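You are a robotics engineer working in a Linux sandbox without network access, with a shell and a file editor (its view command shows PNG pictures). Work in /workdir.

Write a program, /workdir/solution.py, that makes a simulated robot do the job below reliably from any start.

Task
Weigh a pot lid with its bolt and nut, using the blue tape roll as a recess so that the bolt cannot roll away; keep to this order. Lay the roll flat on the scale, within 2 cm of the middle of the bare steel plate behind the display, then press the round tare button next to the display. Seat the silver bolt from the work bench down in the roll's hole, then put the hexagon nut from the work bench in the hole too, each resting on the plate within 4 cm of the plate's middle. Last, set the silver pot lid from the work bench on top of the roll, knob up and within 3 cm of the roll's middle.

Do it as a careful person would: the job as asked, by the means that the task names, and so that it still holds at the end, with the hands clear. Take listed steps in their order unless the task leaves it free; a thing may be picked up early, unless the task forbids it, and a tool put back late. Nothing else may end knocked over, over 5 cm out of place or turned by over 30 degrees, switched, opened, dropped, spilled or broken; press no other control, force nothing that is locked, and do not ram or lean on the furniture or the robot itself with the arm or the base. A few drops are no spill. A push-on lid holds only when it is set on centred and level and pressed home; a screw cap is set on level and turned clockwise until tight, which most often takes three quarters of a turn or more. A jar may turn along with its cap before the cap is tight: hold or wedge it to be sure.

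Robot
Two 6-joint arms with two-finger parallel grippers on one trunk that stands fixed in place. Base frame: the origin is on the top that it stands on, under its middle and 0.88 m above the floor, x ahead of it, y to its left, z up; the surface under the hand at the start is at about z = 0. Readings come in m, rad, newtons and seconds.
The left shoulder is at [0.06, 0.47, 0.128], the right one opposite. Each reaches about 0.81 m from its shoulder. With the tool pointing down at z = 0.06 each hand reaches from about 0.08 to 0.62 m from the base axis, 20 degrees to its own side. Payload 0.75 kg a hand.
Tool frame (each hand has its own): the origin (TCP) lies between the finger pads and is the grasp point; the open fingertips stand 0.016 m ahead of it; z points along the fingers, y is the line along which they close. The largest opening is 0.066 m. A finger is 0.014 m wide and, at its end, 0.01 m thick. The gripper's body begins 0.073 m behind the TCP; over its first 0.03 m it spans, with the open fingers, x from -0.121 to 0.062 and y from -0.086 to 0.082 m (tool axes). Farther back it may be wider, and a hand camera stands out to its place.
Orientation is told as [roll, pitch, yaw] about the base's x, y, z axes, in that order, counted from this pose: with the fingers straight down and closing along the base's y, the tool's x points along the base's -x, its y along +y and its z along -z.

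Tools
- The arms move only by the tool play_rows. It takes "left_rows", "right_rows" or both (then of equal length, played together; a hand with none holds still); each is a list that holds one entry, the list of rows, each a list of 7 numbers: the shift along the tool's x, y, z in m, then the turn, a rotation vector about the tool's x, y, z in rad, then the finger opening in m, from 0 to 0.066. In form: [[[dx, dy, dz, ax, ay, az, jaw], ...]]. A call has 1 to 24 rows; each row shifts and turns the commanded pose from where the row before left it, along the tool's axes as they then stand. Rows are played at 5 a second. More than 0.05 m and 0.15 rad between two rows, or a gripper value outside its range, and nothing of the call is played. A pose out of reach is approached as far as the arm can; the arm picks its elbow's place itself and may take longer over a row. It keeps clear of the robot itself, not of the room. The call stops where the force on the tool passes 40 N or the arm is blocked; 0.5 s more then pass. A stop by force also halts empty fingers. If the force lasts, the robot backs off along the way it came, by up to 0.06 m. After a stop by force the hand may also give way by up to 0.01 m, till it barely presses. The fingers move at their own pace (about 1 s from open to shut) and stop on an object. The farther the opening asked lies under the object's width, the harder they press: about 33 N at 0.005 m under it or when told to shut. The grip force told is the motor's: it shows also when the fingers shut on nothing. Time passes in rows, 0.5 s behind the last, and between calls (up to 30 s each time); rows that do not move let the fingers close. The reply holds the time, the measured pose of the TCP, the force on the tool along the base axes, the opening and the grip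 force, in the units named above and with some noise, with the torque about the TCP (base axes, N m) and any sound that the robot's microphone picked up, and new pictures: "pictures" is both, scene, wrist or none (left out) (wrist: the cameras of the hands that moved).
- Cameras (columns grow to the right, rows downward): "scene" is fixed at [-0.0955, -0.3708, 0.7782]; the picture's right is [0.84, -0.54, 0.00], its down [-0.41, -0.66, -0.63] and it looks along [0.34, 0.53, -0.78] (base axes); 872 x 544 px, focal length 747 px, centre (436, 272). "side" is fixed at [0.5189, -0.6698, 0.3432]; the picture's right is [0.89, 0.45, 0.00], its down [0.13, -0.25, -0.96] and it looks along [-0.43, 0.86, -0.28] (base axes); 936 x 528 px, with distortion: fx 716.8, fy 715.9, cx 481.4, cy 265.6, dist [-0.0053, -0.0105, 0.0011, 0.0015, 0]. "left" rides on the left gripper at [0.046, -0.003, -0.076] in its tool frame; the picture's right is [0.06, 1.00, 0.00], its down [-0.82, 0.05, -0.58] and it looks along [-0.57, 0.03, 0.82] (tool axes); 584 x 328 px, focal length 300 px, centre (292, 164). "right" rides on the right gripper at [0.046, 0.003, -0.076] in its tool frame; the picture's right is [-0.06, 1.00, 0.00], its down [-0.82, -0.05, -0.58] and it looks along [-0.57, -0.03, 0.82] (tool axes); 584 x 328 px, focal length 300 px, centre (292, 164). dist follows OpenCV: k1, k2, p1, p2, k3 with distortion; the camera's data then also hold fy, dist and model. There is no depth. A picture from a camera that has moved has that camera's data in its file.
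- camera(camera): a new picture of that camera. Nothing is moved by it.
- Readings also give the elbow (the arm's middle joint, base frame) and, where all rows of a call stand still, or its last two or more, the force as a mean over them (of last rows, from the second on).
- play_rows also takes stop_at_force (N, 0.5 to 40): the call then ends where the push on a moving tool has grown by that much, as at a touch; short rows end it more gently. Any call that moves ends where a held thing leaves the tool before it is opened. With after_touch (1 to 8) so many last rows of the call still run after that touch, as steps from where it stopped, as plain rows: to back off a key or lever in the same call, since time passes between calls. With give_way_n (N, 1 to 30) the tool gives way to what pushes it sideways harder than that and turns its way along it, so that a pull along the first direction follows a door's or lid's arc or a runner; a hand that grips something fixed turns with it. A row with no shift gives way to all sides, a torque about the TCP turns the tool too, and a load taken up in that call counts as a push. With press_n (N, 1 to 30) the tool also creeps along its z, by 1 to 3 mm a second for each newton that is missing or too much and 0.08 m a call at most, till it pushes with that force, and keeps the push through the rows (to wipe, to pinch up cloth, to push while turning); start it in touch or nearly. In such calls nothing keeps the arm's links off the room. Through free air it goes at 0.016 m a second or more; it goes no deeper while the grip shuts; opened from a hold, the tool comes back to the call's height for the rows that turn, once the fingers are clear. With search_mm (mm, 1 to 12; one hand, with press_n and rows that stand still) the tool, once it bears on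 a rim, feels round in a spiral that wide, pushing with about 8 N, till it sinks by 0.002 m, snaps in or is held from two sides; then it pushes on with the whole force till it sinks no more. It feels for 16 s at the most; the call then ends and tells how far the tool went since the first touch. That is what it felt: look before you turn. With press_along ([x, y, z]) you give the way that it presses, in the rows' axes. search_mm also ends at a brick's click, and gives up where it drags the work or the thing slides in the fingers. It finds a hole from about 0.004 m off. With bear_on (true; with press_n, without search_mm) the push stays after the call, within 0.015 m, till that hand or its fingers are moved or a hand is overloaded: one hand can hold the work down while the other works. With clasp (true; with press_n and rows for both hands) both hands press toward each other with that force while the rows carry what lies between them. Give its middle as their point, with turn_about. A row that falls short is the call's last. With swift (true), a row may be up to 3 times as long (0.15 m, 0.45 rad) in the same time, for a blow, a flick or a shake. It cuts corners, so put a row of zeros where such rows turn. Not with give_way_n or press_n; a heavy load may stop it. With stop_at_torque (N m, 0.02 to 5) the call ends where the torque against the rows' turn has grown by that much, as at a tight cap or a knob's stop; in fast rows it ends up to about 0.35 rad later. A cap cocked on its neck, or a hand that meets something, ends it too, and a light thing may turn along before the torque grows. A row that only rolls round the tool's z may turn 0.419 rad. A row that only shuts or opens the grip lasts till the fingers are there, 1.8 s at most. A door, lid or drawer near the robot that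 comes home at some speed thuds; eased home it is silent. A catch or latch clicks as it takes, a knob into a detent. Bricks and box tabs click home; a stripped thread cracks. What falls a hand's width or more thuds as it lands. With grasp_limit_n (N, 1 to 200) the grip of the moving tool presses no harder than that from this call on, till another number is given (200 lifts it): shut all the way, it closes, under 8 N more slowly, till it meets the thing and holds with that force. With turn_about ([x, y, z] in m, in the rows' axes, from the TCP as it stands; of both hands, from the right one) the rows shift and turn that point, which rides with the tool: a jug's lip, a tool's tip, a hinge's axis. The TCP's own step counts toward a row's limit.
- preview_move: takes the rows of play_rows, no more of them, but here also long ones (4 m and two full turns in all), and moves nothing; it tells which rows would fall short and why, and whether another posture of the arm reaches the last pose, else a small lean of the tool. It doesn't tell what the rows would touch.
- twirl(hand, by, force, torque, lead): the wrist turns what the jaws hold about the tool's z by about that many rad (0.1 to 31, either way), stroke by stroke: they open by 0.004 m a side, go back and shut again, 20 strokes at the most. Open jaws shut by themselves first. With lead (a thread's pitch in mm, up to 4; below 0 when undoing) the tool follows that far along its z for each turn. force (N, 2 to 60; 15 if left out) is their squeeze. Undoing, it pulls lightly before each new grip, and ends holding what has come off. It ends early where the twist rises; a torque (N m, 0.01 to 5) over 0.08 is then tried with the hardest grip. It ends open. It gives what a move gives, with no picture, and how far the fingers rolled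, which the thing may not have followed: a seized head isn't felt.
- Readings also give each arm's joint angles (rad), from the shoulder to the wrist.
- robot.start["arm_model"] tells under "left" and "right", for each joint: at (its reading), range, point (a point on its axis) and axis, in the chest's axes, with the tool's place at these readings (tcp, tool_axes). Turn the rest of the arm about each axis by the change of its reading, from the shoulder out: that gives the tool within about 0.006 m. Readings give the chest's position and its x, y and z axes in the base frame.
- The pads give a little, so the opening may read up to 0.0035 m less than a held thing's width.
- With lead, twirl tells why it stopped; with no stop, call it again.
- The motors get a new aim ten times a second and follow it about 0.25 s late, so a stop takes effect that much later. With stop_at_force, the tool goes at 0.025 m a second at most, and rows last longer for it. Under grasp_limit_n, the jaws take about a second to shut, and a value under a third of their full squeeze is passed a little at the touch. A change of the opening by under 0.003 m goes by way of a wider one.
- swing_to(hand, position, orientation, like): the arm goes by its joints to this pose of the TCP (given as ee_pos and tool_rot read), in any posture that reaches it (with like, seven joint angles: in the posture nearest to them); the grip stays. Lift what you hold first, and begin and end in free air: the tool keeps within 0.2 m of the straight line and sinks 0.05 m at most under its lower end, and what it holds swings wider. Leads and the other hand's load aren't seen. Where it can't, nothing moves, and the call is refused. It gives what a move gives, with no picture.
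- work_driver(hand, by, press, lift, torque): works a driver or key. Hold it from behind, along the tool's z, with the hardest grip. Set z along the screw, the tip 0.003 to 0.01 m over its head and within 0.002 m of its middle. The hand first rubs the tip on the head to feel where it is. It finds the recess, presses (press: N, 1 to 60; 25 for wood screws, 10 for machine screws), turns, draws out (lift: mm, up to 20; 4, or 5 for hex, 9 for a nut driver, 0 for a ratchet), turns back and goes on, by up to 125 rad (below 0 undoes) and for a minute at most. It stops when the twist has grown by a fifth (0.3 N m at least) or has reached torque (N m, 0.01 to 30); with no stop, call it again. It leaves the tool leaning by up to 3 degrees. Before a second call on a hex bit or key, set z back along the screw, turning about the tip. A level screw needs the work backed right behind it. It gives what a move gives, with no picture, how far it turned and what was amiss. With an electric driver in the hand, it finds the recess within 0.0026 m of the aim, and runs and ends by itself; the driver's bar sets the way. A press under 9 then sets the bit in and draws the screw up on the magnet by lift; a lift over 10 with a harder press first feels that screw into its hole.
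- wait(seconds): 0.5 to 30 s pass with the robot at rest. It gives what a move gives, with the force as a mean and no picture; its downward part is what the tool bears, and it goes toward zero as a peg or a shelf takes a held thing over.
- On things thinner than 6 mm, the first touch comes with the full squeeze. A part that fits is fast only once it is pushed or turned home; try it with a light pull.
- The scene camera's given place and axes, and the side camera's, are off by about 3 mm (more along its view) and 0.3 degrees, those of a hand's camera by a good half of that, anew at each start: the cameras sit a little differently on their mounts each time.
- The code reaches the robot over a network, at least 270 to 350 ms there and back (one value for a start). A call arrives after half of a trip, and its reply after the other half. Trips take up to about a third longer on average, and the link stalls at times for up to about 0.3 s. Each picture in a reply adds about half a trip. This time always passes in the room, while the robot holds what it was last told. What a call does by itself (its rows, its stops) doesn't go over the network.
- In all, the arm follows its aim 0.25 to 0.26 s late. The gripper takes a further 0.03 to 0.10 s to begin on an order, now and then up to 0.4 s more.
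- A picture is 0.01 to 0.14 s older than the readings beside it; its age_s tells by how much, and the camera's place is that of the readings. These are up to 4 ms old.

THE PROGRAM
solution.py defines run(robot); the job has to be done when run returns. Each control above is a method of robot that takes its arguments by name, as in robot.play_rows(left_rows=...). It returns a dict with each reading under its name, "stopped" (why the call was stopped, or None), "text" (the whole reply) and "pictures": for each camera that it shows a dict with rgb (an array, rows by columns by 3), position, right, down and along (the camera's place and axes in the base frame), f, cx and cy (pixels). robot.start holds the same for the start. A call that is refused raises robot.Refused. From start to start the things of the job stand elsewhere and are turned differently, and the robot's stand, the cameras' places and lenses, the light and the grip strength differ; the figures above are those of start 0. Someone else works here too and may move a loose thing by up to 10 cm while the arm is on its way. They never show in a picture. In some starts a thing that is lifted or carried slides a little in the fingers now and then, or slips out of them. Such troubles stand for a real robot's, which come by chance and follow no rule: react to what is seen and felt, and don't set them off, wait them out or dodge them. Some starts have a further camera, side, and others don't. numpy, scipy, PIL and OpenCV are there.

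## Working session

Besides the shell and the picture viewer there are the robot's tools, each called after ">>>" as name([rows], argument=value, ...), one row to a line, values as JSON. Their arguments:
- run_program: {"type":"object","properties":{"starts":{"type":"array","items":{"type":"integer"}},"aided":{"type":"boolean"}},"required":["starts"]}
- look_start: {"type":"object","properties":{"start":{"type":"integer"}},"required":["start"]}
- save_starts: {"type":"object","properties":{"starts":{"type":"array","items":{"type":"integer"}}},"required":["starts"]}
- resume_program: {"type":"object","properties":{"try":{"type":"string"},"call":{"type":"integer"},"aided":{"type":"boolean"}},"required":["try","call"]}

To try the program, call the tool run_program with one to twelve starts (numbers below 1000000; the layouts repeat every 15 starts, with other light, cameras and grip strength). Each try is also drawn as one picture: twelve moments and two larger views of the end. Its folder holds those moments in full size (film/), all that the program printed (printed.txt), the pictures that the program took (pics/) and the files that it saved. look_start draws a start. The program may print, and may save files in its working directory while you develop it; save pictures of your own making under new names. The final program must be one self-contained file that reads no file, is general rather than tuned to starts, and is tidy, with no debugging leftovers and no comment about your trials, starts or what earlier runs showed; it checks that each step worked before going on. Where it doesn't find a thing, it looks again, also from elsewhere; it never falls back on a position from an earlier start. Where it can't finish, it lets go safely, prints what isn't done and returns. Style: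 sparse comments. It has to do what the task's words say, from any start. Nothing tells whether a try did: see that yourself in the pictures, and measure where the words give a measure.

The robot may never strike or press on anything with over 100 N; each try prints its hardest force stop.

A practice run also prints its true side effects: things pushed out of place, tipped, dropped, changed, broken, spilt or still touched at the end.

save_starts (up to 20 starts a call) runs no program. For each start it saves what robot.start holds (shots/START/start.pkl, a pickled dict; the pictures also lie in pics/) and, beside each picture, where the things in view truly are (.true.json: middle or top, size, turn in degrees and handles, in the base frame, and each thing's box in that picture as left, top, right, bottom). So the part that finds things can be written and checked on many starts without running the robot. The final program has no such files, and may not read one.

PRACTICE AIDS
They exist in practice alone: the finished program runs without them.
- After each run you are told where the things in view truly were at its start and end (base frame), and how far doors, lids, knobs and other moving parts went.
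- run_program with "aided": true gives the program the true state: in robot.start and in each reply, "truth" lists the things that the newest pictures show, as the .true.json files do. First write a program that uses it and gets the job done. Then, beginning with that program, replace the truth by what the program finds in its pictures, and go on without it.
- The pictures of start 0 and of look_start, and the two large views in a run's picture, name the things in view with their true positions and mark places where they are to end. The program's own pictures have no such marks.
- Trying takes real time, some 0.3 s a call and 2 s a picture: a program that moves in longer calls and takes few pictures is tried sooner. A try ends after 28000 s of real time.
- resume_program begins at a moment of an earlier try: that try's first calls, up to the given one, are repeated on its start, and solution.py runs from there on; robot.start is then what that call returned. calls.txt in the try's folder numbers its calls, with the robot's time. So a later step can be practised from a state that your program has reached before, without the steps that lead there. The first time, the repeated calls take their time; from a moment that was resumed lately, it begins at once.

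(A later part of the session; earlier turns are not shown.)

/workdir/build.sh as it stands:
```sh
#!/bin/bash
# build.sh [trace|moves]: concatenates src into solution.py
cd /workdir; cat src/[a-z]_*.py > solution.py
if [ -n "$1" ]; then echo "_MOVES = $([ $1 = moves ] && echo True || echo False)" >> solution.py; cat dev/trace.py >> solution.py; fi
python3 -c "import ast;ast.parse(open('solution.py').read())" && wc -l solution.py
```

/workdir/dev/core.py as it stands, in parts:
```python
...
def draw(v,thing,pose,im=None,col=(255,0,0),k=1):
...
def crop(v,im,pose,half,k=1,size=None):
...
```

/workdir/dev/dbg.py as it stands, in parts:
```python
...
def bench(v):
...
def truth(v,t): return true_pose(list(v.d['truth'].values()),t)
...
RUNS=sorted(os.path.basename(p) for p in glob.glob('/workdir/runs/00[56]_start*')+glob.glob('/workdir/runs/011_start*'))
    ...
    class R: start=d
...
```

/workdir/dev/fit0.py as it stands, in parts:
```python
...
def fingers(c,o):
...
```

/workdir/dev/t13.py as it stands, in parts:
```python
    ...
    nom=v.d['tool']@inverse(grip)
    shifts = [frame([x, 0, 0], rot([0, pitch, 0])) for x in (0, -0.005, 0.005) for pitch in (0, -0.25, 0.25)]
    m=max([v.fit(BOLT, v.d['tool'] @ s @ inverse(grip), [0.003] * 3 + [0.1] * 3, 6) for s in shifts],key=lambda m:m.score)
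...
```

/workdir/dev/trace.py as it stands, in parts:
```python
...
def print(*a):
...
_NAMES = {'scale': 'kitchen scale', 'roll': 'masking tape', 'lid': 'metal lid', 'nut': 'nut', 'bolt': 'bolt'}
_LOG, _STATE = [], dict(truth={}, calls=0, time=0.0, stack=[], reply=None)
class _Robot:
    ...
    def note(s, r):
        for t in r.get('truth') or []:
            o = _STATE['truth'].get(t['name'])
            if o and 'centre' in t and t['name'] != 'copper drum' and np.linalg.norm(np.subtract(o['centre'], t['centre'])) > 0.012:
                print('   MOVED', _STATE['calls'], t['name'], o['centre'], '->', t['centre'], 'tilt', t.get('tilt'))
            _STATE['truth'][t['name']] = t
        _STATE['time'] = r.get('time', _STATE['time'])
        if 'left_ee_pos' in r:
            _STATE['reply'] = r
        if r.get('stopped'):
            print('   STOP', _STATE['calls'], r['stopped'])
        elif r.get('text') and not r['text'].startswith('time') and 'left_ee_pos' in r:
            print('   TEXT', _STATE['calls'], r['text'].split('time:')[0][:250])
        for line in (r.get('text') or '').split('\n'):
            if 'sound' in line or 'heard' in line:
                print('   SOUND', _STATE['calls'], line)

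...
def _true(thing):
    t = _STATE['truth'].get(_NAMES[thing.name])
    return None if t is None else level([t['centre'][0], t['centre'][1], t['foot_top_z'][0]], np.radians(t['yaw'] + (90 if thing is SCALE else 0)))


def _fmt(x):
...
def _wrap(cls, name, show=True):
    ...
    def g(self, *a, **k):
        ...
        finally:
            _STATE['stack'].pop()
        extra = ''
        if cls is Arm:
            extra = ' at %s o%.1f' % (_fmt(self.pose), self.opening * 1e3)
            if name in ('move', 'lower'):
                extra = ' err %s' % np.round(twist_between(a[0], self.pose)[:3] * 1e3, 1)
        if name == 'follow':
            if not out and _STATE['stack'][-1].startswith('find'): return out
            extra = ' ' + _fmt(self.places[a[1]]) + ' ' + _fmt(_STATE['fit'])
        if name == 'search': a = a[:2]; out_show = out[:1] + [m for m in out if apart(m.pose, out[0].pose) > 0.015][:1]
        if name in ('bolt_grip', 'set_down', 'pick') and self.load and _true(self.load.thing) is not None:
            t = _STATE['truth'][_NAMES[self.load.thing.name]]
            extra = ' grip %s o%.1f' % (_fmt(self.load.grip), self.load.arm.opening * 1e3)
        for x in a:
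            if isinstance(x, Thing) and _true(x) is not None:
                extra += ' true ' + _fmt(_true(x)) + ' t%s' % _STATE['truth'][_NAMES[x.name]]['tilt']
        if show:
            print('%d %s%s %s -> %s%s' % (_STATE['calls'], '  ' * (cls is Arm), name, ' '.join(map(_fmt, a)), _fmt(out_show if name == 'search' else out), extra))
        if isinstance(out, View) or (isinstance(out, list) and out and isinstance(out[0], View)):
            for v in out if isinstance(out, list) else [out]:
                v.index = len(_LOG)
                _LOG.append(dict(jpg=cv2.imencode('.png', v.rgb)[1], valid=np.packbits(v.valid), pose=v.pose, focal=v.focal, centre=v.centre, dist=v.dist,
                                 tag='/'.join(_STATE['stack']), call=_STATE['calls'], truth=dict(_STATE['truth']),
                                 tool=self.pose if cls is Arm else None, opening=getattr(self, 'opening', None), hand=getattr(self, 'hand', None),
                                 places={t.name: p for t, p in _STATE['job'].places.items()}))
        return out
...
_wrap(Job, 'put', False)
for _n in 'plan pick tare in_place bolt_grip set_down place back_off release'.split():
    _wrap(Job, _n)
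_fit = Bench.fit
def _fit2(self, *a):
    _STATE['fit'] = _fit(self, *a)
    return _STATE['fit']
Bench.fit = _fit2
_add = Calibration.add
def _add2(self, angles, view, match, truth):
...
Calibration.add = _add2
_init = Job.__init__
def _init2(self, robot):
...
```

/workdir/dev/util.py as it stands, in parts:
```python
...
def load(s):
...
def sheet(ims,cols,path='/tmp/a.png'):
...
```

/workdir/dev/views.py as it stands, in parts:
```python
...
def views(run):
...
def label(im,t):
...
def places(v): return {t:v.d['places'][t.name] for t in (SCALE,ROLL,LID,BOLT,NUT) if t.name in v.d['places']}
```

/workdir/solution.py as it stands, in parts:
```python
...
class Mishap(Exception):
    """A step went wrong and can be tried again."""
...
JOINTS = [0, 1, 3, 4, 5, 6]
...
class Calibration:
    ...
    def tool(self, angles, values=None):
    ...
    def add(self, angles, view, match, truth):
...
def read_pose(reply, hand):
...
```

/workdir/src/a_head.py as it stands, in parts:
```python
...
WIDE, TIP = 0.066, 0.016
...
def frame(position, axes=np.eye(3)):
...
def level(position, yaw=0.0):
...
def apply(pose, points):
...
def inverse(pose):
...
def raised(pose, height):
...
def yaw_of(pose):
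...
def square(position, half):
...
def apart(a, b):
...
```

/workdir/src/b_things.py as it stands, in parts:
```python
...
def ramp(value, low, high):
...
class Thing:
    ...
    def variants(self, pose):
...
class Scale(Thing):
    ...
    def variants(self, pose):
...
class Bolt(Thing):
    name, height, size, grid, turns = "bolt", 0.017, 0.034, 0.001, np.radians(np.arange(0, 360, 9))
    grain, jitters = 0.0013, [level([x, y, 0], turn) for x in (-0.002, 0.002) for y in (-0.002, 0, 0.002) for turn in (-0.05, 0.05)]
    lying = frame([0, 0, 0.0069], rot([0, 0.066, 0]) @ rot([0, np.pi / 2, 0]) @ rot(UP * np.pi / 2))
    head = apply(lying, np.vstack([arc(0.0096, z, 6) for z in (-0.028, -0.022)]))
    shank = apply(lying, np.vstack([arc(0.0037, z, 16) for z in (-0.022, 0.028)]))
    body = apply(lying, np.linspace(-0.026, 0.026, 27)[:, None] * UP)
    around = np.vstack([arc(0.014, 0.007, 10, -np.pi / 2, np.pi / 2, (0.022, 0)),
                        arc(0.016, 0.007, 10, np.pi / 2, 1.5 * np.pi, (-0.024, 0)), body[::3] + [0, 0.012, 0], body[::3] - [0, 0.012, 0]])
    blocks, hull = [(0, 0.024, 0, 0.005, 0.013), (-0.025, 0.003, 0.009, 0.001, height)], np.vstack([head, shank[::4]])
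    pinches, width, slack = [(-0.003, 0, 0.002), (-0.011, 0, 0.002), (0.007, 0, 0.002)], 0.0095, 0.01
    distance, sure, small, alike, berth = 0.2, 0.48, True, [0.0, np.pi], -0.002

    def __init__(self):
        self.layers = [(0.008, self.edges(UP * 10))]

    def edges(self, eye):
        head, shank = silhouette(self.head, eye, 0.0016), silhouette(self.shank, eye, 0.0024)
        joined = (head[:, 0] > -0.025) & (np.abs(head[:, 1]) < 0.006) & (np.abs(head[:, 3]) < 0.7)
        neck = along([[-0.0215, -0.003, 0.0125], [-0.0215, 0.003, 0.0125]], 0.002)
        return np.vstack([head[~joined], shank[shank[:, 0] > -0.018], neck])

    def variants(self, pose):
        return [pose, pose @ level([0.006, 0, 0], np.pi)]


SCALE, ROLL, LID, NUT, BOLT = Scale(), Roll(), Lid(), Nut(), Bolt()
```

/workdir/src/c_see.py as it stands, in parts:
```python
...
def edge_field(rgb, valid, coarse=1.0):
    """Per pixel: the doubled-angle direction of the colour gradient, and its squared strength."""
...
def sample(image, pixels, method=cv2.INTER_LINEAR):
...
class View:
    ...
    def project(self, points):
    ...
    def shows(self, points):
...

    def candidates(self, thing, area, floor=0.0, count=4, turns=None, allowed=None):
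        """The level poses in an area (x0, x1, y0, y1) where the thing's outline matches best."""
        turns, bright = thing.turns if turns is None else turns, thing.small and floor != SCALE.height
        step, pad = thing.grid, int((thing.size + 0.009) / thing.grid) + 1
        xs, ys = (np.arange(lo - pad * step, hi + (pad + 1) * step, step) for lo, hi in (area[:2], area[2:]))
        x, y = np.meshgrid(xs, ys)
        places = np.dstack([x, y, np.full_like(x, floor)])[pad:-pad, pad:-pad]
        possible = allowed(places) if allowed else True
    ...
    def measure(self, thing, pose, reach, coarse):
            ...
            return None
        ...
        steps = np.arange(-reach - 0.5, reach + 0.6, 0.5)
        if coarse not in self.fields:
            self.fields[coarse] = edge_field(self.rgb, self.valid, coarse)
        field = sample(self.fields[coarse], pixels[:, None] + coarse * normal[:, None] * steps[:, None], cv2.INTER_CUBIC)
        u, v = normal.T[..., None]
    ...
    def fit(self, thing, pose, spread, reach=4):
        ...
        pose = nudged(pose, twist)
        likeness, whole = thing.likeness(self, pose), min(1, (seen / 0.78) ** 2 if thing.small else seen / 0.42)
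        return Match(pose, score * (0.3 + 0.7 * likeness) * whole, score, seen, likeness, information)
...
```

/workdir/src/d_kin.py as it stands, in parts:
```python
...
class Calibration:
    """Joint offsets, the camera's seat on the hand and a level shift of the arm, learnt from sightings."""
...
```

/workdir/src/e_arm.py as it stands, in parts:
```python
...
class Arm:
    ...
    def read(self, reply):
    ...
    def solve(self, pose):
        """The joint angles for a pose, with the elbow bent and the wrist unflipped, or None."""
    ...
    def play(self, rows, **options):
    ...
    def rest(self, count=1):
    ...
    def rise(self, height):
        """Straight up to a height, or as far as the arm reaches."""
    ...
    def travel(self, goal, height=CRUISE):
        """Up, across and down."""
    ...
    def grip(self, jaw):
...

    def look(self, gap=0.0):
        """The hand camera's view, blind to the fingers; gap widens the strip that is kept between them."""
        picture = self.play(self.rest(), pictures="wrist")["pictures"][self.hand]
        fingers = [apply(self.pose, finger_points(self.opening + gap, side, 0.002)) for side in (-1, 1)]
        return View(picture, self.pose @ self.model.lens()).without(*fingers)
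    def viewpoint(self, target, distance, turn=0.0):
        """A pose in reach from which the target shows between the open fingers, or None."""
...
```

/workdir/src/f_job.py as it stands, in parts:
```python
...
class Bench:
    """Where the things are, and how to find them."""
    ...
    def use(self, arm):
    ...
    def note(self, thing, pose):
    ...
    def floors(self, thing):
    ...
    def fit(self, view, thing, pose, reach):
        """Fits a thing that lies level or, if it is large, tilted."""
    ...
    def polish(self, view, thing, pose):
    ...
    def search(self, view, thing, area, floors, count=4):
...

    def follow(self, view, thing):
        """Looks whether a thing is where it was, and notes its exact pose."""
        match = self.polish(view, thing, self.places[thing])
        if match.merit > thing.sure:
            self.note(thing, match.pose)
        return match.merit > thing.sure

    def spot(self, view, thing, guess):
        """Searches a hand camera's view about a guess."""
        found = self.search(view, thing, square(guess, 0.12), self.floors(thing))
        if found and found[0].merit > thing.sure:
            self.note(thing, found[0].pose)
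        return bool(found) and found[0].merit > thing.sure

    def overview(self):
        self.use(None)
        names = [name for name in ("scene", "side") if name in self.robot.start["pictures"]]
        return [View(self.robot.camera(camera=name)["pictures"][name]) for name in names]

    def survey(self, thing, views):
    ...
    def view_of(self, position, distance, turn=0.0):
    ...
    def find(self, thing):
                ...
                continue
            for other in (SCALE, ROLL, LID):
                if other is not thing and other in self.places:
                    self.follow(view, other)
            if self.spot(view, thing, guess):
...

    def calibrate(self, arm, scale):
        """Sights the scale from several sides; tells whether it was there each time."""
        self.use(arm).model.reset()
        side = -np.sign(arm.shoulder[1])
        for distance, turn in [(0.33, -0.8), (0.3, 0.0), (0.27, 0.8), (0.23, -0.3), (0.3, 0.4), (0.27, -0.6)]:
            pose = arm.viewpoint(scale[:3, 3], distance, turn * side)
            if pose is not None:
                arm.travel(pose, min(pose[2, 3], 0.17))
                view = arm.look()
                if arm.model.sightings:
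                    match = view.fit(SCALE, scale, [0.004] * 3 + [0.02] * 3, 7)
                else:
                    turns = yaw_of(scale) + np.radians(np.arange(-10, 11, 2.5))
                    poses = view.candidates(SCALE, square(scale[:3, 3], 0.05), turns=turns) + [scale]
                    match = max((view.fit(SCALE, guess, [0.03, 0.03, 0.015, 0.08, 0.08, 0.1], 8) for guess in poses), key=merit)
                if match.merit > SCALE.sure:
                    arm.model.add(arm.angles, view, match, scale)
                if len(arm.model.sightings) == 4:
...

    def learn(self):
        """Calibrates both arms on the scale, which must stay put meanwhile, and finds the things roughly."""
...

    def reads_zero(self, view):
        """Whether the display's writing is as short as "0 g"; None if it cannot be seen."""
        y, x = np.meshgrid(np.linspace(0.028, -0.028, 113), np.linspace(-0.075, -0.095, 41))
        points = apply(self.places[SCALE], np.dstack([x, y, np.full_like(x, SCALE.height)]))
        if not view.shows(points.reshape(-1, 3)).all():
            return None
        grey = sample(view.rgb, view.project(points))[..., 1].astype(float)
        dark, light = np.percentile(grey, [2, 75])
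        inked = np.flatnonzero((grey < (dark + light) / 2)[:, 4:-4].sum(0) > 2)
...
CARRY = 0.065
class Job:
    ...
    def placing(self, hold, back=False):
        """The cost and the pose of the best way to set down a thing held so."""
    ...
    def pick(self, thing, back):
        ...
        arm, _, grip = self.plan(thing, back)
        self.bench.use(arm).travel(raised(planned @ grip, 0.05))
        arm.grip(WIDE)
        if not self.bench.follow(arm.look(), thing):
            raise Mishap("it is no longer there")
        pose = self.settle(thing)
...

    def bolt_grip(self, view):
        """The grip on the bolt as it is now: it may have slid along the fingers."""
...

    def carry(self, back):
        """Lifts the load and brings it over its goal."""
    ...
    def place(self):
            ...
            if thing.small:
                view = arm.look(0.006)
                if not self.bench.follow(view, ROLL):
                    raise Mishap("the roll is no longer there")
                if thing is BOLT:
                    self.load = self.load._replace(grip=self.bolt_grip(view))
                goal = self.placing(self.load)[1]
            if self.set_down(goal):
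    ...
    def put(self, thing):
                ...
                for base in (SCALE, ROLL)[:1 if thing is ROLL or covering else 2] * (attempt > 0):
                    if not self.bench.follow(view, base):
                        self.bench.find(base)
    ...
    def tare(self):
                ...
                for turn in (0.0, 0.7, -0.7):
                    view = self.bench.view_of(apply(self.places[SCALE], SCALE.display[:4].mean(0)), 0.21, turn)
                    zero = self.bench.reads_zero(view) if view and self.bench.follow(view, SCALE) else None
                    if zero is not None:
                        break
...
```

View /tmp/a.png

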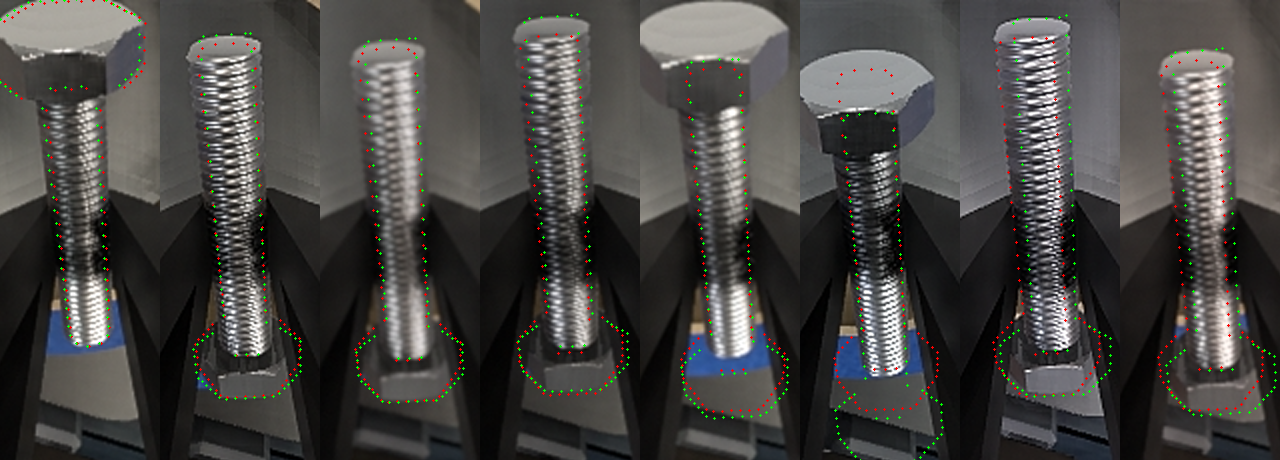

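```bash
cd /workdir/dev; cat > t14.py <<'E'
from dbg import *
S=[]
for run in RUNS:
    V=views(run); off=(places(V[5])[SCALE]-truth(V[5],SCALE))[:3,3]*[1,1,0]; n=0; calls=set()
    for k,v in enumerate(V):
        tag=v.d['tag']
        if v.d['hand'] and v.d['call'] not in calls and ('find:bolt' in tag or 'pick:bolt' in tag):
            calls.add(v.d['call']); t=truth(v,BOLT); tr=v.d['truth']['bolt']
            if tr['tilt']>5 or not v.shows(t[None,:3,3]+off)[0]: continue
            n+=1
            if n>4 and k<len(V)-22: continue
            t=level([*(t[:2,3]+off[:2]),0 if t[2,3]<.008 else .018],yaw_of(t)); v.fields={}
            S.append((run,k,'pick' if 'pick' in tag else 'find',v,t))
pickle.dump(S,open('/tmp/bolt.pkl','wb')); print(len(S))
E
python3 t14.py; cat > t15.py <<'E'
from dbg import *
S=pickle.load(open('/tmp/bolt.pkl','rb')); ims=[]; R=[]
for run,k,kind,v,t in S:
    b=bench(v)
    a,f=[max((b.fit(v,BOLT,var@j,3) for j in BOLT.jitters),key=merit) for var in BOLT.variants(t)]
    R.append((kind+('' if t[2,3]<.01 else 'H'),a.merit,f.merit,*(inverse(t)@a.pose)[:3,3]*1e3))
    if a.merit-f.merit<.12:
        im=cv2.resize(v.rgb,None,fx=2,fy=2,interpolation=cv2.INTER_CUBIC)
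        im=draw(v,BOLT,a.pose,im,(255,0,0),2)
        ims.append(label(crop(v,im,a.pose,170,2,280),'%s %d %.2f %.2f v%.2f'%(run[-7:],k,a.merit,f.merit,a.seen)))
for kind in ('find','pick','findH'):
    r=np.array([x[1:] for x in R if x[0]==kind]); print(kind,len(r),'true',np.sort(r[:,0])[:6].round(2),'margin',np.sort(r[:,0]-r[:,1])[:8].round(2),'err',r[:,2:].mean(0).round(1),r[:,2:].std(0).round(1))
if ims: sheet(ims[:15],5)
E
python3 t15.py
```

```text
56
find 23 true [0.62 0.69 0.72 0.72 0.73 0.73] margin [-0.04 -0.02 -0.02 -0.01  0.    0.02  0.03  0.04] err [ 0.3  1.3 -0.4] [1.4 1.4 0.4]
pick 23 true [0.41 0.45 0.46 0.46 0.46 0.49] margin [-0.12 -0.09 -0.08 -0.08 -0.07 -0.05  0.09  0.18] err [ 0.4  1.5 -0.4] [1.6 1.6 0.3]
findH 10 true [0.56 0.58 0.59 0.6  0.64 0.65] margin [0.02 0.08 0.09 0.12 0.12 0.16 0.16 0.18] err [-0.7  0.3 -0.2] [1.9 0.4 0.5]
```

View /tmp/a.png

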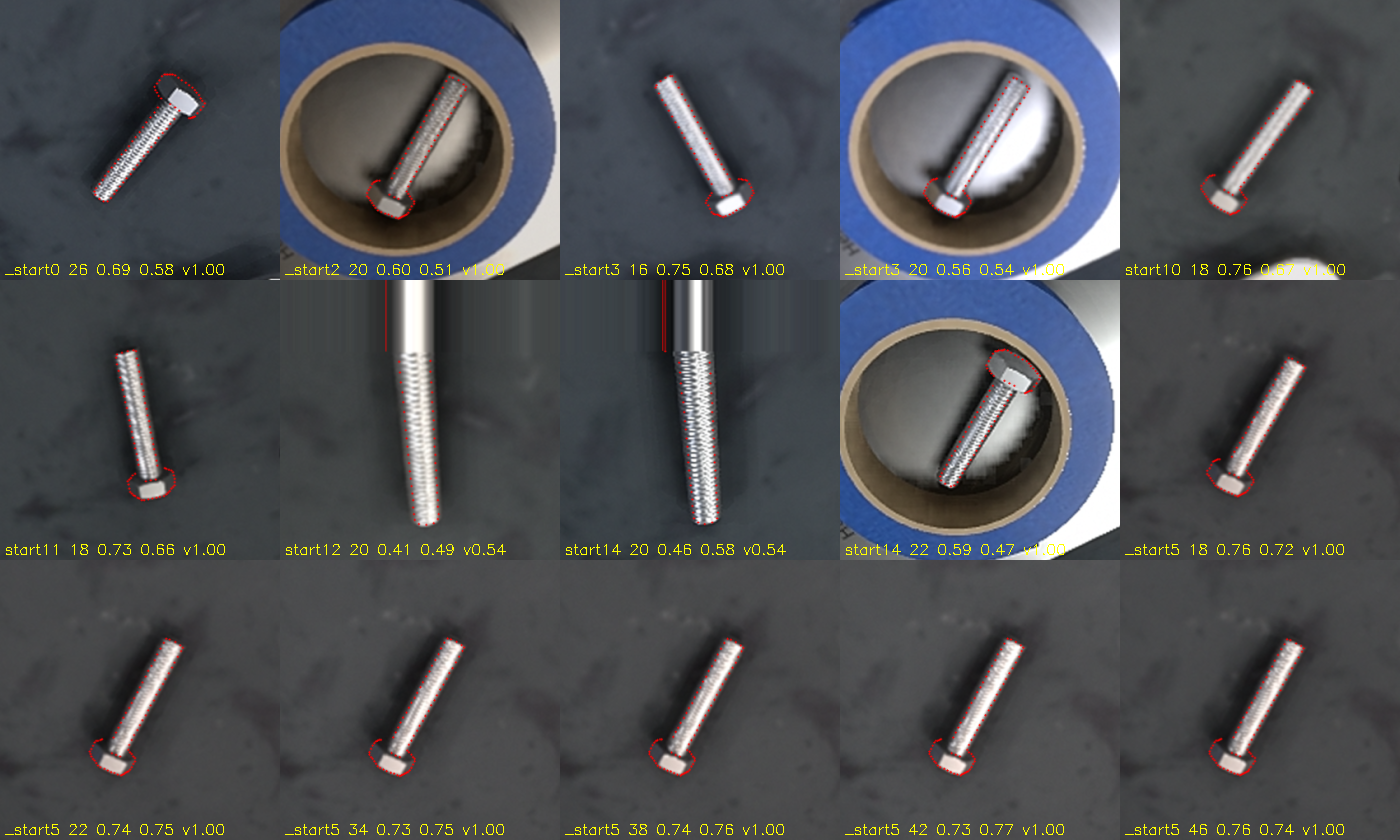

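```bash
cd /workdir/dev; cat > t16.py <<'E'
from dbg import *
S=pickle.load(open('/tmp/bolt.pkl','rb')); R=[]
def patch(x0,x1,y0,y1,z): return np.array([[x,s*y,z] for s in(-1,1) for x in np.linspace(x0,x1,5) for y in np.linspace(y0,y1,4)])
for run,k,kind,v,t in S:
    b=bench(v)
    a,f=[max((b.fit(v,BOLT,var@j,3) for j in BOLT.jitters),key=merit) for var in BOLT.variants(t)]
    if a.seen<.95: continue
    row=[a.merit-f.merit]
    E=np.sqrt(edge_field(v.rgb,v.valid)[...,2])
    for m in (a,f):
        g=lambda P: sample(v.rgb,v.project(apply(m.pose,P))[None])[0].mean(1)
        e=lambda P: sample(E,v.project(apply(m.pose,P))[None])[0]
        h,tl=patch(-.03,-.019,.0065,.011,.008),patch(.019,.03,.0065,.011,.008)
        row.append(np.log((e(h).mean()+.003)/(e(tl).mean()+.003)))
        h,tl=patch(-.03,-.019,.007,.012,.008),patch(.017,.028,.007,.012,.008)
        row.append(np.log((np.percentile(e(h),60)+.003)/(np.percentile(e(tl),60)+.003)))
    R.append(row); print(run[-7:],k,kind,'H'*int(t[2,3]>.01),np.round(row,2),np.round((inverse(a.pose)@f.pose)[0,3]*1e3),end=' | ' if len(R)%2 else '\n')
E
python3 t16.py
```

```text
_start0 26 find  [ 0.11  0.94  0.24 -0.84 -0.62] 2.0 | _start2 16 find  [ 0.23  0.94  0.77 -0.99 -0.78] 6.0
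_start2 20 find H [0.09 0.2  0.   0.13 0.06] 5.0 | _start3 16 find  [ 0.07  0.88  0.51 -0.94 -0.53] -0.0
_start3 20 find H [ 0.02  0.7   0.58 -0.45 -0.5 ] 8.0 | _start4 16 find  [ 0.23  1.1   0.48 -0.7  -0.49] -0.0
_start4 17 pick  [ 0.3   0.66  0.3  -1.03 -0.95] 10.0 | _start4 20 find H [ 0.18  0.46  0.44 -0.5  -0.5 ] 4.0
start10 18 find  [ 0.09  0.82  0.43 -0.67 -0.33] 3.0 | start10 22 find H [ 0.19  0.07 -0.25 -0.04 -0.06] 10.0
start11 18 find  [ 0.07  0.75  0.46 -0.66 -0.74] 5.0 | start11 28 find H [ 0.12 -0.07 -0.25 -0.18 -0.33] 12.0
start12 18 find  [ 0.27  1.17  0.79 -1.17 -0.75] -0.0 | start12 22 find H [ 0.16  0.49  0.73 -0.75 -0.83] 8.0
start14 18 find  [ 0.16  0.81  0.45 -0.85 -0.69] 2.0 | start14 22 find H [ 0.12  0.33  0.31 -0.43 -0.6 ] 8.0
_start5 18 find  [ 0.04  0.61  0.23 -0.46 -0.16] 3.0 | _start5 22 find  [-0.01  0.56  0.18 -0.3   0.11] 5.0
_start5 34 find  [-0.02  0.5  -0.   -0.26  0.13] 4.0 | _start5 38 find  [-0.02  0.53  0.31 -0.37  0.02] 4.0
_start5 42 find  [-0.04  0.54  0.03 -0.33  0.1 ] 4.0 | _start5 46 find  [ 0.02  0.63  0.3  -0.32  0.22] 5.0
_start5 50 find  [ 0.03  0.58  0.28 -0.3   0.08] 4.0 | _start5 54 find  [ 0.    0.54  0.17 -0.36 -0.05] 4.0
_start6 18 find  [ 0.21  1.17  0.68 -1.17 -0.79] 0.0 | _start6 22 find  [ 0.24  1.09  0.53 -1.2  -0.71] -0.0
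_start6 42 find  [ 0.24  1.08  0.58 -1.27 -0.82] -0.0 | _start7 23 find  [ 0.18  0.91  0.18 -0.93 -0.11] -0.0
_start7 27 find H [ 0.08  0.16  0.02 -0.54 -0.76] 7.0 | _start8 18 find  [ 0.18  1.25  0.55 -0.91 -0.56] -0.0
_start8 22 find H [ 0.2   0.21 -0.03 -0.21 -0.15] 4.0 | _start9 18 find  [ 0.23  0.75  0.33 -0.85 -0.76] 8.0
_start9 22 find H [ 0.16  0.   -0.26  0.04  0.07] 9.0 | 
```

```bash
cd /workdir && python3 - <<'E'
s=open('src/b_things.py').read()
s=s.replace('''    blocks, hull = [(0, 0.024, 0, 0.005, 0.013)''','''    flanks = np.array(list(product(np.linspace(0.019, 0.03, 5), np.r_[-0.011:-0.006:0.0015, 0.0065:0.012:0.0015], [0.008])))
    blocks, hull = [(0, 0.024, 0, 0.005, 0.013)''')
s=s.replace('''        return [pose, pose @ level([0.006, 0, 0], np.pi)]
''','''        return [pose, pose @ level([0.004, 0, 0], np.pi)]

    def likeness(self, view, pose):
        head, tip = (view.unrest(apply(pose, self.flanks * [end, 1, 1])) for end in (-1, 1))
        return super().likeness(view, pose) * (1 - 0.3 * ramp(tip / head, 1.1, 1.5))
''')
open('src/b_things.py','w').write(s)

s=open('src/c_see.py').read()
s=s.replace('''    def candidates(self''','''    def field(self, coarse):
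        if coarse not in self.fields:
            self.fields[coarse] = edge_field(self.rgb, self.valid, coarse)
        return self.fields[coarse]

    def unrest(self, points):
        """The mean strength of the edges at these points."""
        return np.sqrt(sample(self.field(1.0), self.project(points)[None])[0, :, 2]).mean() + 0.003

    def candidates(self''')
s=s.replace('''        if coarse not in self.fields:
            self.fields[coarse] = edge_field(self.rgb, self.valid, coarse)
        field = sample(self.fields[coarse], ''','''        field = sample(self.field(coarse), ''')
s=s.replace("else seen / 0.42)","else seen / 0.38)")
open('src/c_see.py','w').write(s)

s=open('src/f_job.py').read()
old=s[s.index("    def follow(self"):s.index("    def overview(")]
new='''    def follow(self, view, thing):
        """A thing's exact pose, if it is about where it was; else None."""
        match = self.polish(view, thing, self.places[thing])
        if match.merit > thing.sure:
            # The arms are calibrated on the scale's noted pose, so that stays as it is.
            self.note(thing, self.places[SCALE] if thing is SCALE else match.pose)
            return match.pose

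    def spot(self, view, thing, guess):
        """Searches a hand camera's view about a guess; tells whether the thing is there."""
        found = self.search(view, thing, square(guess, 0.12), self.floors(thing))
        found += [self.polish(view, thing, self.places[thing])] if thing in self.places else []
        best = max(found, key=merit, default=None)
        if best and best.merit > thing.sure:
            self.note(thing, best.pose)
            return True
        return False

'''
s=s.replace(old,new)
s=s.replace('''            for other in (SCALE, ROLL, LID):
                if other is not thing and other in self.places:
''','''            for other in (ROLL, LID):
                if other is not thing and other in self.places and apart(self.places[other], frame(guess)) < other.size + 0.06:
''')
old=s[s.index("    def calibrate(self"):s.index("    def learn(")]
new='''    def calibrate(self, arm, scale):
        """Sights the scale from several sides; tells whether one set of offsets fits all the views."""
        side, shots = -np.sign(self.use(arm).shoulder[1]), []
        for distance, turn in [(0.33, -0.8), (0.3, 0.0), (0.27, 0.8), (0.23, -0.3)]:
            pose = arm.viewpoint(apply(scale, [-0.012, 0, 0]), distance, turn * side)
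            if pose is not None:
                arm.travel(pose, min(pose[2, 3], 0.17))
                view = arm.look()
                shots.append((arm.angles, view))
        models = [Calibration(arm.chain, arm.model.nominal) for _ in shots]
        merits = [model.learn(shots[k:] + shots[:k], scale) for k, model in enumerate(models)]
        if len(shots) < 3 or np.min(merits, axis=1).max() < SCALE.sure:
            return False
        arm.model = models[np.sum(merits, axis=1).argmax()]
        return True

'''
s=s.replace(old,new)
s=s.replace('''    def reads_zero(self, view):
        """Whether the display's writing is as short as "0 g"; None if it cannot be seen."""
        y, x = np.meshgrid(np.linspace(0.028, -0.028, 113), np.linspace(-0.075, -0.095, 41))
        points = apply(self.places[SCALE], np.dstack([x, y, np.full_like(x, SCALE.height)]))
''','''    def reads_zero(self, view):
        """Whether the display's writing is as short as "0 g"; None if it cannot be seen."""
        scale = self.follow(view, SCALE) if view else None
        if scale is None:
            return None
        y, x = np.meshgrid(np.linspace(0.028, -0.028, 113), np.linspace(-0.0757, -0.0957, 41))
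        points = apply(scale, np.dstack([x, y, np.full_like(x, SCALE.height)]))
''')
s=s.replace('''                    view = self.bench.view_of(apply(self.places[SCALE], SCALE.display[:4].mean(0)), 0.21, turn)
                    zero = self.bench.reads_zero(view) if view and self.bench.follow(view, SCALE) else None
''','''                    zero = self.bench.reads_zero(self.bench.view_of(apply(self.places[SCALE], SCALE.display[:4].mean(0)), 0.21, turn))
''')
s=s.replace('''        self.bench.use(arm).travel(raised(planned @ grip, 0.05))
        arm.grip(WIDE)
        if not self.bench.follow(arm.look(), thing):
''','''        self.bench.use(arm).travel(raised(planned @ grip @ frame([0.02, 0, 0]), 0.055))
        arm.grip(WIDE)
        if self.bench.follow(arm.look(), thing) is None:
''')
s=s.replace("if not self.bench.follow(view, ROLL):","if self.bench.follow(view, ROLL) is None:")
s=s.replace("if not self.bench.follow(view, base):","if self.bench.follow(view, base) is None:")
old=s[s.index("        shifts = [frame([x, 0, 0], rot"):s.index("    def carry(")]
new='''        poses = [arm.pose @ inverse(grip) @ frame([x, 0, 0]) for x in np.arange(-0.009, 0.01, 0.003)]
        match = max((view.fit(BOLT, pose, [0.001] * 3 + [0.01] * 3, 4) for pose in poses), key=attrgetter("score"))
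        slid = (inverse(match.pose) @ arm.pose - grip)[0, 3]
        return frame([slid, 0, 0]) @ grip if match.score > BOLT.sure else grip

'''
s=s.replace(old,new)
open('src/f_job.py','w').write(s)
E
cd dev; python3 t15.py; sed -i 's/^    shifts = .*$//; s/^    m=max.*$/    ms=[v.fit(BOLT, nom@frame([x,0,0]), [0.001] * 3 + [0.01] * 3, 4) for x in np.arange(-.009,.01,.003)]; m=max(ms,key=lambda m:m.score); print(np.round([m.score for m in ms],2),end=" ")/' t13.py; python3 t13.py
```

```text
find 23 true [0.62 0.69 0.72 0.72 0.73 0.73] margin [0.07 0.09 0.09 0.13 0.13 0.14 0.14 0.19] err [ 0.3  1.3 -0.4] [1.4 1.4 0.4]
pick 23 true [0.33 0.36 0.36 0.36 0.36 0.39] margin [-0.2  -0.18 -0.18 -0.17 -0.16 -0.15 -0.04  0.22] err [ 0.4  1.5 -0.4] [1.6 1.6 0.3]
findH 10 true [0.56 0.58 0.59 0.6  0.64 0.65] margin [0.05 0.12 0.13 0.13 0.16 0.19 0.2  0.24] err [-0.7  0.3 -0.2] [1.9 0.4 0.5]
[0.5  0.62 0.61 0.74 0.64 0.44 0.43] 011_start8 [-0.3 -0.4 -0.1] [ 0. -0.  0.] 0.74 true tilt 1
[0.63 0.66 0.74 0.8  0.77 0.67 0.6 ] 011_start9 [0.4 0.  0.1] [-0.  0. -0.] 0.80 true tilt 1
[0.67 0.63 0.77 0.84 0.8  0.67 0.64] 011_start10 [ 0.5 -0.3 -0. ] [0. 0. 0.] 0.84 true tilt 1
[0.66 0.62 0.65 0.72 0.74 0.68 0.68] 011_start11 [ 2.4 -0.3  0.5] [0. 0. 0.] 0.74 true tilt 2
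[0.65 0.67 0.69 0.68 0.63 0.55 0.58] 011_start12 [-2.6 -0.2 -0.6] [-0. -0. -0.] 0.69 true tilt 1
[0.63 0.67 0.61 0.54 0.48 0.44 0.44] 011_start14 [-6.   0.1 -0.4] [-0. -0.  0.] 0.67 true tilt 0
[0.6  0.61 0.66 0.63 0.66 0.61 0.62] 011_start7 [ 2.6 -0.3  0.7] [-0.  0. -0.] 0.66 true tilt 2
[0.61 0.71 0.67 0.63 0.65 0.57 0.56] 011_start5 [-5.3 -1.3 -1.1] [ 0. -0. -0.] 0.71 true tilt 0
```

```bash
cd /workdir && python3 - <<'E'
s=open('src/f_job.py').read()
old=s[s.index("    def bolt_grip("):s.index("    def carry(")]
s=s.replace(old,"")
s=s.replace('''                view = arm.look(0.006)
                if self.bench.follow(view, ROLL) is None:
                    raise Mishap("the roll is no longer there")
                if thing is BOLT:
                    self.load = self.load._replace(grip=self.bolt_grip(view))
''','''                if self.bench.follow(arm.look(), ROLL) is None:
                    raise Mishap("the roll is no longer there")
''')
open('src/f_job.py','w').write(s)
s=open('src/e_arm.py').read()
s=s.replace('''    def look(self, gap=0.0):
        """The hand camera's view, blind to the fingers; gap widens the strip that is kept between them."""''','''    def look(self):
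        """The hand camera's view, blind to the fingers."""''').replace("self.opening + gap, side","self.opening, side")
open('src/e_arm.py','w').write(s)

s=open('dev/trace.py').read()
s=s.replace("""            if o and 'centre' in t and t['name'] != 'copper drum' and np.linalg.norm(np.subtract(o['centre'], t['centre'])) > 0.012:
""","""            load = getattr(_STATE.get('job'), 'load', None)
            if load and load.arm.held and t['name'] == _NAMES[load.thing.name] and load.arm.hand + '_ee_pos' in r:
                arm = load.arm; tool = arm.model.tool(arm.chain.solve(read_pose(r, arm.hand), np.array(r[arm.hand + '_joint angles'])[JOINTS]))
                rel = np.r_[apply(inverse(tool), t['centre'] + _STATE.get('off', 0)) * 1e3, t['tilt']]
                if _STATE.get('rel', (None,))[0] is load and (np.abs(rel - _STATE['rel'][1]) > [2.6, 2.6, 2.6, 5]).any():
                    print('   SLIDE', _STATE['calls'], t['name'], np.round(_STATE['rel'][1], 1), np.round(rel, 1), 'o%.1f' % (r[arm.hand + '_opening'] * 1e3))
                _STATE['rel'] = load, rel
            elif o and 'centre' in t and t['name'] in _NAMES.values() and np.linalg.norm(np.subtract(o['centre'], t['centre'])) > 0.006:
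""")
old=s[s.index("_add = Calibration.add"):s.index("_init = Job.__init__")]
new='''_cal = Bench.calibrate
def _cal2(self, arm, scale):
    ok = _cal(self, arm, scale)
    if _true(SCALE) is not None: _STATE['off'] = (scale - _true(SCALE))[:3, 3] * [1, 1, 0]
    print('   cal', ok, np.round(arm.model.values * 1e3).astype(int).tolist(), 'off', np.round(np.multiply(_STATE.get('off', 0), 1e3), 1))
    return ok
Bench.calibrate = _cal2
_carry, _DONE = Job.carry, {}
def _carry2(self, back):
    arm, thing, grip = self.load
    plan = globals().get('_DROPS', {}).get(thing.name, [])
    n = _DONE.get(thing.name, 0)
    if back or n >= len(plan):
        return _carry(self, back)
    _DONE[thing.name] = n + 1
    rng = np.random.default_rng()
    height = max(CARRY, self.places[thing][2, 3] + 0.025) + grip[2, 3]
    goal = self.placing(self.load, back)[1]
    way = (self.homes[thing] - goal)[:3, 3] * [1, 1, 0]
    d = rng.uniform(*plan[n])
    arm.rise(height)
    arm.travel(raised(frame(way / np.linalg.norm(way) * d) @ goal @ grip, CARRY - goal[2, 3]), height)
    print('DROP %s at %.0f mm' % (thing.name, d * 1e3))
    arm.grip(arm.opening + 0.012)
    arm.play(arm.rest(5))
    raise Mishap('dropped on purpose')
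Job.carry = _carry2
'''
s=s.replace(old,new)
s=s.replace("""            if not out and _STATE['stack'][-1].startswith('find'): return out
            extra = ' ' + _fmt(self.places[a[1]]) + ' ' + _fmt(_STATE['fit'])
""","""            extra = ' ' + _fmt(_STATE['fit'])
""")
s=s.replace("""_fit = Bench.fit
def _fit2(self, *a):
    _STATE['fit'] = _fit(self, *a)
    return _STATE['fit']
Bench.fit = _fit2""","""_fit = Bench.polish
def _fit2(self, *a):
    _STATE['fit'] = _fit(self, *a)
    return _STATE['fit']
Bench.polish = _fit2""")
s=s.replace("return None if t is None else level([t['centre'][0], t['centre'][1], t['foot_top_z'][0]],","return None if t is None else level(np.array([t['centre'][0], t['centre'][1], t['centre'][2] - thing.height / 2]) + _STATE.get('off', 0),")
s=s.replace("v.index = len(_LOG)\n","if hasattr(v, 'index'): continue\n                v.index = len(_LOG)\n")
s=s.replace("tool=self.pose if cls is Arm else None,","tool=self.pose if cls is Arm else None, angles=getattr(self, 'angles', None), off=_STATE.get('off'),")
s=s.replace("'plan pick tare in_place bolt_grip set_down place back_off release'","'plan pick tare in_place set_down place'")
open('dev/trace.py','w').write(s)
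E
./build.sh trace; echo "_DROPS={'roll':[(.09,.14),(.04,.09)],'bolt':[(.06,.1),(.02,.06)],'nut':[(.055,.1),(.01,.055)],'lid':[(.08,.16),(.02,.08)]}" >> solution.py
```

```text
1290 solution.py
```

>>> run_program(starts=[5,7,13,16], aided=true)

```text
start 5: the program ran to its end; ended at 622 s after 336 calls; force stops 0; side effects: none; picture: runs/012_start5/film.png
truly, at the start (base frame, m): masking tape middle [0.325, -0.226, 0.013], turned -66.0 degrees; kitchen scale pan top [0.323, -0.031, 0.018], turned -90.0 degrees; kitchen scale tare button middle [0.219, -0.086, 0.019], slid to -0.0 (shut 0.0, open 0.002); bolt middle [0.197, -0.218, 0.009], turned -149.0 degrees; nut middle [0.207, 0.079, 0.004], turned -6.0 degrees; metal lid middle [0.38, 0.164, 0.031], turned -91.0 degrees; kitchen scale middle [0.305, -0.031, 0.009], turned -90.0 degrees; copper drum middle [0.588, -0.189, 0.072], turned -70.0 degrees; sanding block middle [0.27, 0.32, 0.015], turned -10.0 degrees; copper drum middle [0.62, -0.508, 0.072], turned -20.0 degrees; hand brush middle [0.4, 0.42, 0.039], turned -87.0 degrees
truly, at the end (base frame, m): masking tape middle [0.322, -0.03, 0.031], turned -67.0 degrees; kitchen scale pan top [0.323, -0.031, 0.018], turned -90.0 degrees; kitchen scale tare button middle [0.219, -0.086, 0.019], slid to -0.0 (shut 0.0, open 0.002); metal lid middle [0.32, -0.033, 0.058], turned -171.0 degrees; polish tin middle [0.265, 0.47, 0.014], turned -80.0 degrees; sanding block middle [0.27, 0.32, 0.015], turned -10.0 degrees; hand brush middle [0.4, 0.42, 0.039], turned -87.0 degrees; degreaser bottle trigger middle [0.375, 0.659, 0.18], turned to -0.0 degrees (shut 0.0, open 20.0); degreaser bottle middle [0.385, 0.63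, 0.112], turned -70.0 degrees; index card middle [0.25, 0.65, 0.001], turned -86.0 degrees; ink pad middle [0.143, 0.675, 0.008], turned 0.0 degrees; copper drum middle [0.6, 0.44, 0.072], turned -90.0 degrees; pot handle middle [0.046, 0.703, 0.008], turned -81.0 degrees; copper drum middle [0.62, -0.508, 0.072], turned -20.0 degrees
truly, parts that move: kitchen scale tare button slides from 0 (shut) to 2 (open) mm: -0 at the start, -0 to 2 on the way, -0 at the end; degreaser bottle trigger turns from 0 (shut) to 20 (open) degrees: -0 at the start, -0 to -0 on the way, -0 at the end
DROP roll at 106 mm
roll: dropped on purpose
DROP roll at 64 mm
roll: dropped on purpose
DROP bolt at 61 mm
bolt: dropped on purpose
DROP bolt at 34 mm
bolt: dropped on purpose
bolt: it is no longer there
DROP nut at 92 mm
nut: dropped on purpose
DROP nut at 40 mm
nut: dropped on purpose
DROP lid at 152 mm
lid: dropped on purpose
DROP lid at 64 mm
lid: dropped on purpose
lid: it is no longer there
lid: it is no longer there
Done.
END calls 336 time 622 real 986

start 7: the program ran to its end; ended at 454 s after 211 calls; force stops 0; side effects: none; picture: runs/012_start7/film.png
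truly, at the start (base frame, m): masking tape middle [0.34, -0.21, 0.013], turned -90.0 degrees; kitchen scale pan top [0.323, -0.031, 0.018], turned -90.0 degrees; kitchen scale tare button middle [0.219, -0.086, 0.019], slid to -0.0 (shut 0.0, open 0.002); bolt middle [0.231, -0.164, 0.009], turned -71.0 degrees; nut middle [0.211, 0.169, 0.004], turned -101.0 degrees; metal lid middle [0.35, 0.17, 0.031], turned -90.0 degrees; kitchen scale middle [0.305, -0.031, 0.009], turned -90.0 degrees; copper drum middle [0.588, -0.189, 0.072], turned -70.0 degrees; sanding block middle [0.27, 0.32, 0.015], turned -10.0 degrees; hand brush middle [0.4, 0.42, 0.039], turned -87.0 degrees; copper drum middle [0.62, -0.508, 0.072], turned -20.0 degrees
truly, at the end (base frame, m): masking tape middle [0.321, -0.032, 0.031], turned -112.0 degrees; kitchen scale pan top [0.323, -0.031, 0.018], turned -90.0 degrees; kitchen scale tare button middle [0.219, -0.086, 0.019], slid to -0.0 (shut 0.0, open 0.002); bolt middle [0.3, -0.051, 0.04], turned -145.0 degrees; nut middle [0.211, 0.169, 0.004], turned -101.0 degrees; metal lid middle [0.35, 0.17, 0.031], turned -90.0 degrees; polish tin middle [0.265, 0.47, 0.014], turned -80.0 degrees; sanding block middle [0.27, 0.32, 0.015], turned -10.0 degrees; hand brush middle [0.4, 0.42, 0.039], turned -87.0 degrees; degreaser bottle trigger middle [0.375, 0.659, 0.18], turned to -0.0 degrees (shut 0.0, open 20.0); degreaser bottle middle [0.385, 0.63, 0.112], turned -70.0 degrees; index card middle [0.25, 0.65, 0.001], turned -86.0 degrees; ink pad middle [0.143, 0.675, 0.008], turned 0.0 degrees; copper drum middle [0.6, 0.44, 0.072], turned -90.0 degrees; pot handle middle [0.046, 0.703, 0.008], turned -81.0 degrees; copper drum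 middle [0.62, -0.508, 0.072], turned -20.0 degrees
truly, parts that move: kitchen scale tare button slides from 0 (shut) to 2 (open) mm: -0 at the start, -0 to 2 on the way, -0 at the end; degreaser bottle trigger turns from 0 (shut) to 20 (open) degrees: -0 at the start, -0 to -0 on the way, -0 at the end
roll: it is no longer there
DROP roll at 101 mm
roll: dropped on purpose
DROP roll at 60 mm
roll: dropped on purpose
DROP bolt at 96 mm
bolt: dropped on purpose
DROP bolt at 36 mm
bolt: dropped on purpose
bolt: it is no longer there
bolt: it is no longer there
bolt: it is no longer there
bolt: it is no longer there
bolt: it is no longer there
bolt: it is no longer there
bolt: it is no longer there
Stopped: the bolt could not be put in its place. Not done: bolt in the roll, nut in the roll, lid on the roll.
END calls 211 time 454 real 696

start 13: the program ran to its end; ended at 541 s after 267 calls; force stops 0; side effects: none; picture: runs/012_start13/film.png
truly, at the start (base frame, m): masking tape middle [0.331, -0.214, 0.013], turned -164.0 degrees; kitchen scale pan top [0.323, -0.031, 0.018], turned -90.0 degrees; kitchen scale tare button middle [0.219, -0.086, 0.019], slid to -0.0 (shut 0.0, open 0.002); bolt middle [0.213, -0.194, 0.009], turned 90.0 degrees; nut middle [0.237, 0.181, 0.004], turned 119.0 degrees; metal lid middle [0.35, 0.17, 0.031], turned -90.0 degrees; kitchen scale middle [0.305, -0.031, 0.009], turned -90.0 degrees; sanding block middle [0.27, 0.32, 0.015], turned -10.0 degrees; copper drum middle [0.588, -0.189, 0.072], turned -70.0 degrees; hand brush middle [0.4, 0.42, 0.039], turned -87.0 degrees
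truly, at the end (base frame, m): masking tape middle [0.328, -0.02, 0.031], turned -158.0 degrees; kitchen scale pan top [0.323, -0.032, 0.018], turned -89.0 degrees; kitchen scale tare button middle [0.22, -0.088, 0.019], slid to -0.0 (shut 0.0, open 0.002); bolt middle [0.326, -0.009, 0.026], turned 31.0 degrees; nut middle [0.311, 0.046, 0.026], turned -11.0 degrees; metal lid middle [0.35, 0.17, 0.031], turned -90.0 degrees; polish tin middle [0.265, 0.47, 0.014], turned -80.0 degrees; sanding block middle [0.27, 0.32, 0.015], turned -10.0 degrees; hand brush middle [0.4, 0.42, 0.039], turned -87.0 degrees; degreaser bottle trigger middle [0.375, 0.659, 0.18], turned to -0.0 degrees (shut 0.0, open 20.0); degreaser bottle middle [0.385, 0.63, 0.112], turned -70.0 degrees; index card middle [0.25, 0.65, 0.001], turned -86.0 degrees; ink pad middle [0.143, 0.675, 0.008], turned 0.0 degrees; copper drum middle [0.6, 0.44, 0.072], turned -90.0 degrees; pot handle middle [0.046, 0.703, 0.008], turned -81.0 degrees; copper drum middle [0.62, -0.508, 0.072], turned -20.0 degrees
truly, parts that move: kitchen scale tare button slides from 0 (shut) to 2 (open) mm: -0 at the start, -0 to 2 on the way, -0 at the end; degreaser bottle trigger turns from 0 (shut) to 20 (open) degrees: -0 at the start, -0 to -0 on the way, -0 at the end
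DROP roll at 118 mm
roll: dropped on purpose
DROP roll at 81 mm
roll: dropped on purpose
DROP bolt at 85 mm
bolt: dropped on purpose
bolt: the fingers met something
bolt: the fingers met something
DROP bolt at 44 mm
bolt: dropped on purpose
bolt: it is no longer there
bolt: it is no longer there
DROP nut at 82 mm
nut: dropped on purpose
Stopped: the nut was not found. Not done: nut in the roll, lid on the roll.
END calls 267 time 541 real 849

start 16: the program ran to its end; ended at 575 s after 277 calls; force stops 0; side effects: none; picture: runs/012_start16/film.png
truly, at the start (base frame, m): masking tape middle [0.332, -0.29, 0.013], turned -119.0 degrees; kitchen scale pan top [0.323, -0.081, 0.018], turned -90.0 degrees; kitchen scale tare button middle [0.219, -0.136, 0.019], slid to -0.0 (shut 0.0, open 0.002); bolt middle [0.182, -0.258, 0.009], turned 148.0 degrees; nut middle [0.208, 0.027, 0.004], turned 74.0 degrees; metal lid middle [0.35, 0.12, 0.031], turned -90.0 degrees; degreaser bottle middle [0.385, 0.58, 0.112], turned -70.0 degrees; hand brush middle [0.4, 0.37, 0.039], turned -87.0 degrees; copper drum middle [0.6, 0.39, 0.072], turned -90.0 degrees; polish tin middle [0.265, 0.42, 0.014], turned -80.0 degrees; index card middle [0.25, 0.6, 0.001], turned -86.0 degrees; sanding block middle [0.27, 0.27, 0.015], turned -10.0 degrees; copper drum middle [0.588, -0.239, 0.072], turned -70.0 degrees; rubber stamp middle [0.385, 0.73, 0.039], turned -90.0 degrees; small copper drum middle [0.61, 0.69, 0.06], turned -50.0 degrees; kitchen scale middle [0.305, -0.081, 0.009], turned -90.0 degrees
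truly, at the end (base frame, m): masking tape middle [0.325, -0.074, 0.031], turned -127.0 degrees; kitchen scale pan top [0.323, -0.081, 0.018], turned -90.0 degrees; kitchen scale tare button middle [0.219, -0.136, 0.019], slid to -0.0 (shut 0.0, open 0.002); bolt middle [0.321, -0.065, 0.025], turned -157.0 degrees; nut middle [0.322, -0.051, 0.026], turned -113.0 degrees; metal lid middle [0.35, 0.12, 0.031], turned -90.0 degrees; polish tin middle [0.265, 0.42, 0.014], turned -80.0 degrees; degreaser bottle middle [0.385, 0.58, 0.112], turned -70.0 degrees; hand brush middle [0.4, 0.37, 0.039], turned -87.0 degrees; sanding block middle [0.27, 0.27, 0.015], turned -10.0 degrees; index card middle [0.25, 0.6, 0.001], turned -86.0 degrees; ink pad middle [0.143, 0.625, 0.008], turned 0.0 degrees; pot handle middle [0.046, 0.653, 0.008], turned -81.0 degrees; pot handle middle [-0.018, 0.649, 0.008], turned -90.0 degrees; copper drum middle [0.6, 0.39, 0.072], turned -90.0 degrees; steel parts dish middle [0.235, 0.76, 0.021], turned -90.0 degrees
truly, parts that move: kitchen scale tare button slides from 0 (shut) to 2 (open) mm: -0 at the start, -0 to 2 on the way, -0 at the end
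DROP roll at 139 mm
roll: dropped on purpose
DROP roll at 76 mm
roll: dropped on purpose
bolt: it is no longer there
DROP bolt at 74 mm
bolt: dropped on purpose
bolt: the fingers met something
DROP bolt at 51 mm
bolt: dropped on purpose
DROP nut at 98 mm
nut: dropped on purpose
DROP nut at 47 mm
nut: dropped on purpose
Stopped: the nut was not found. Not done: nut in the roll, lid on the roll.
END calls 277 time 575 real 908
```

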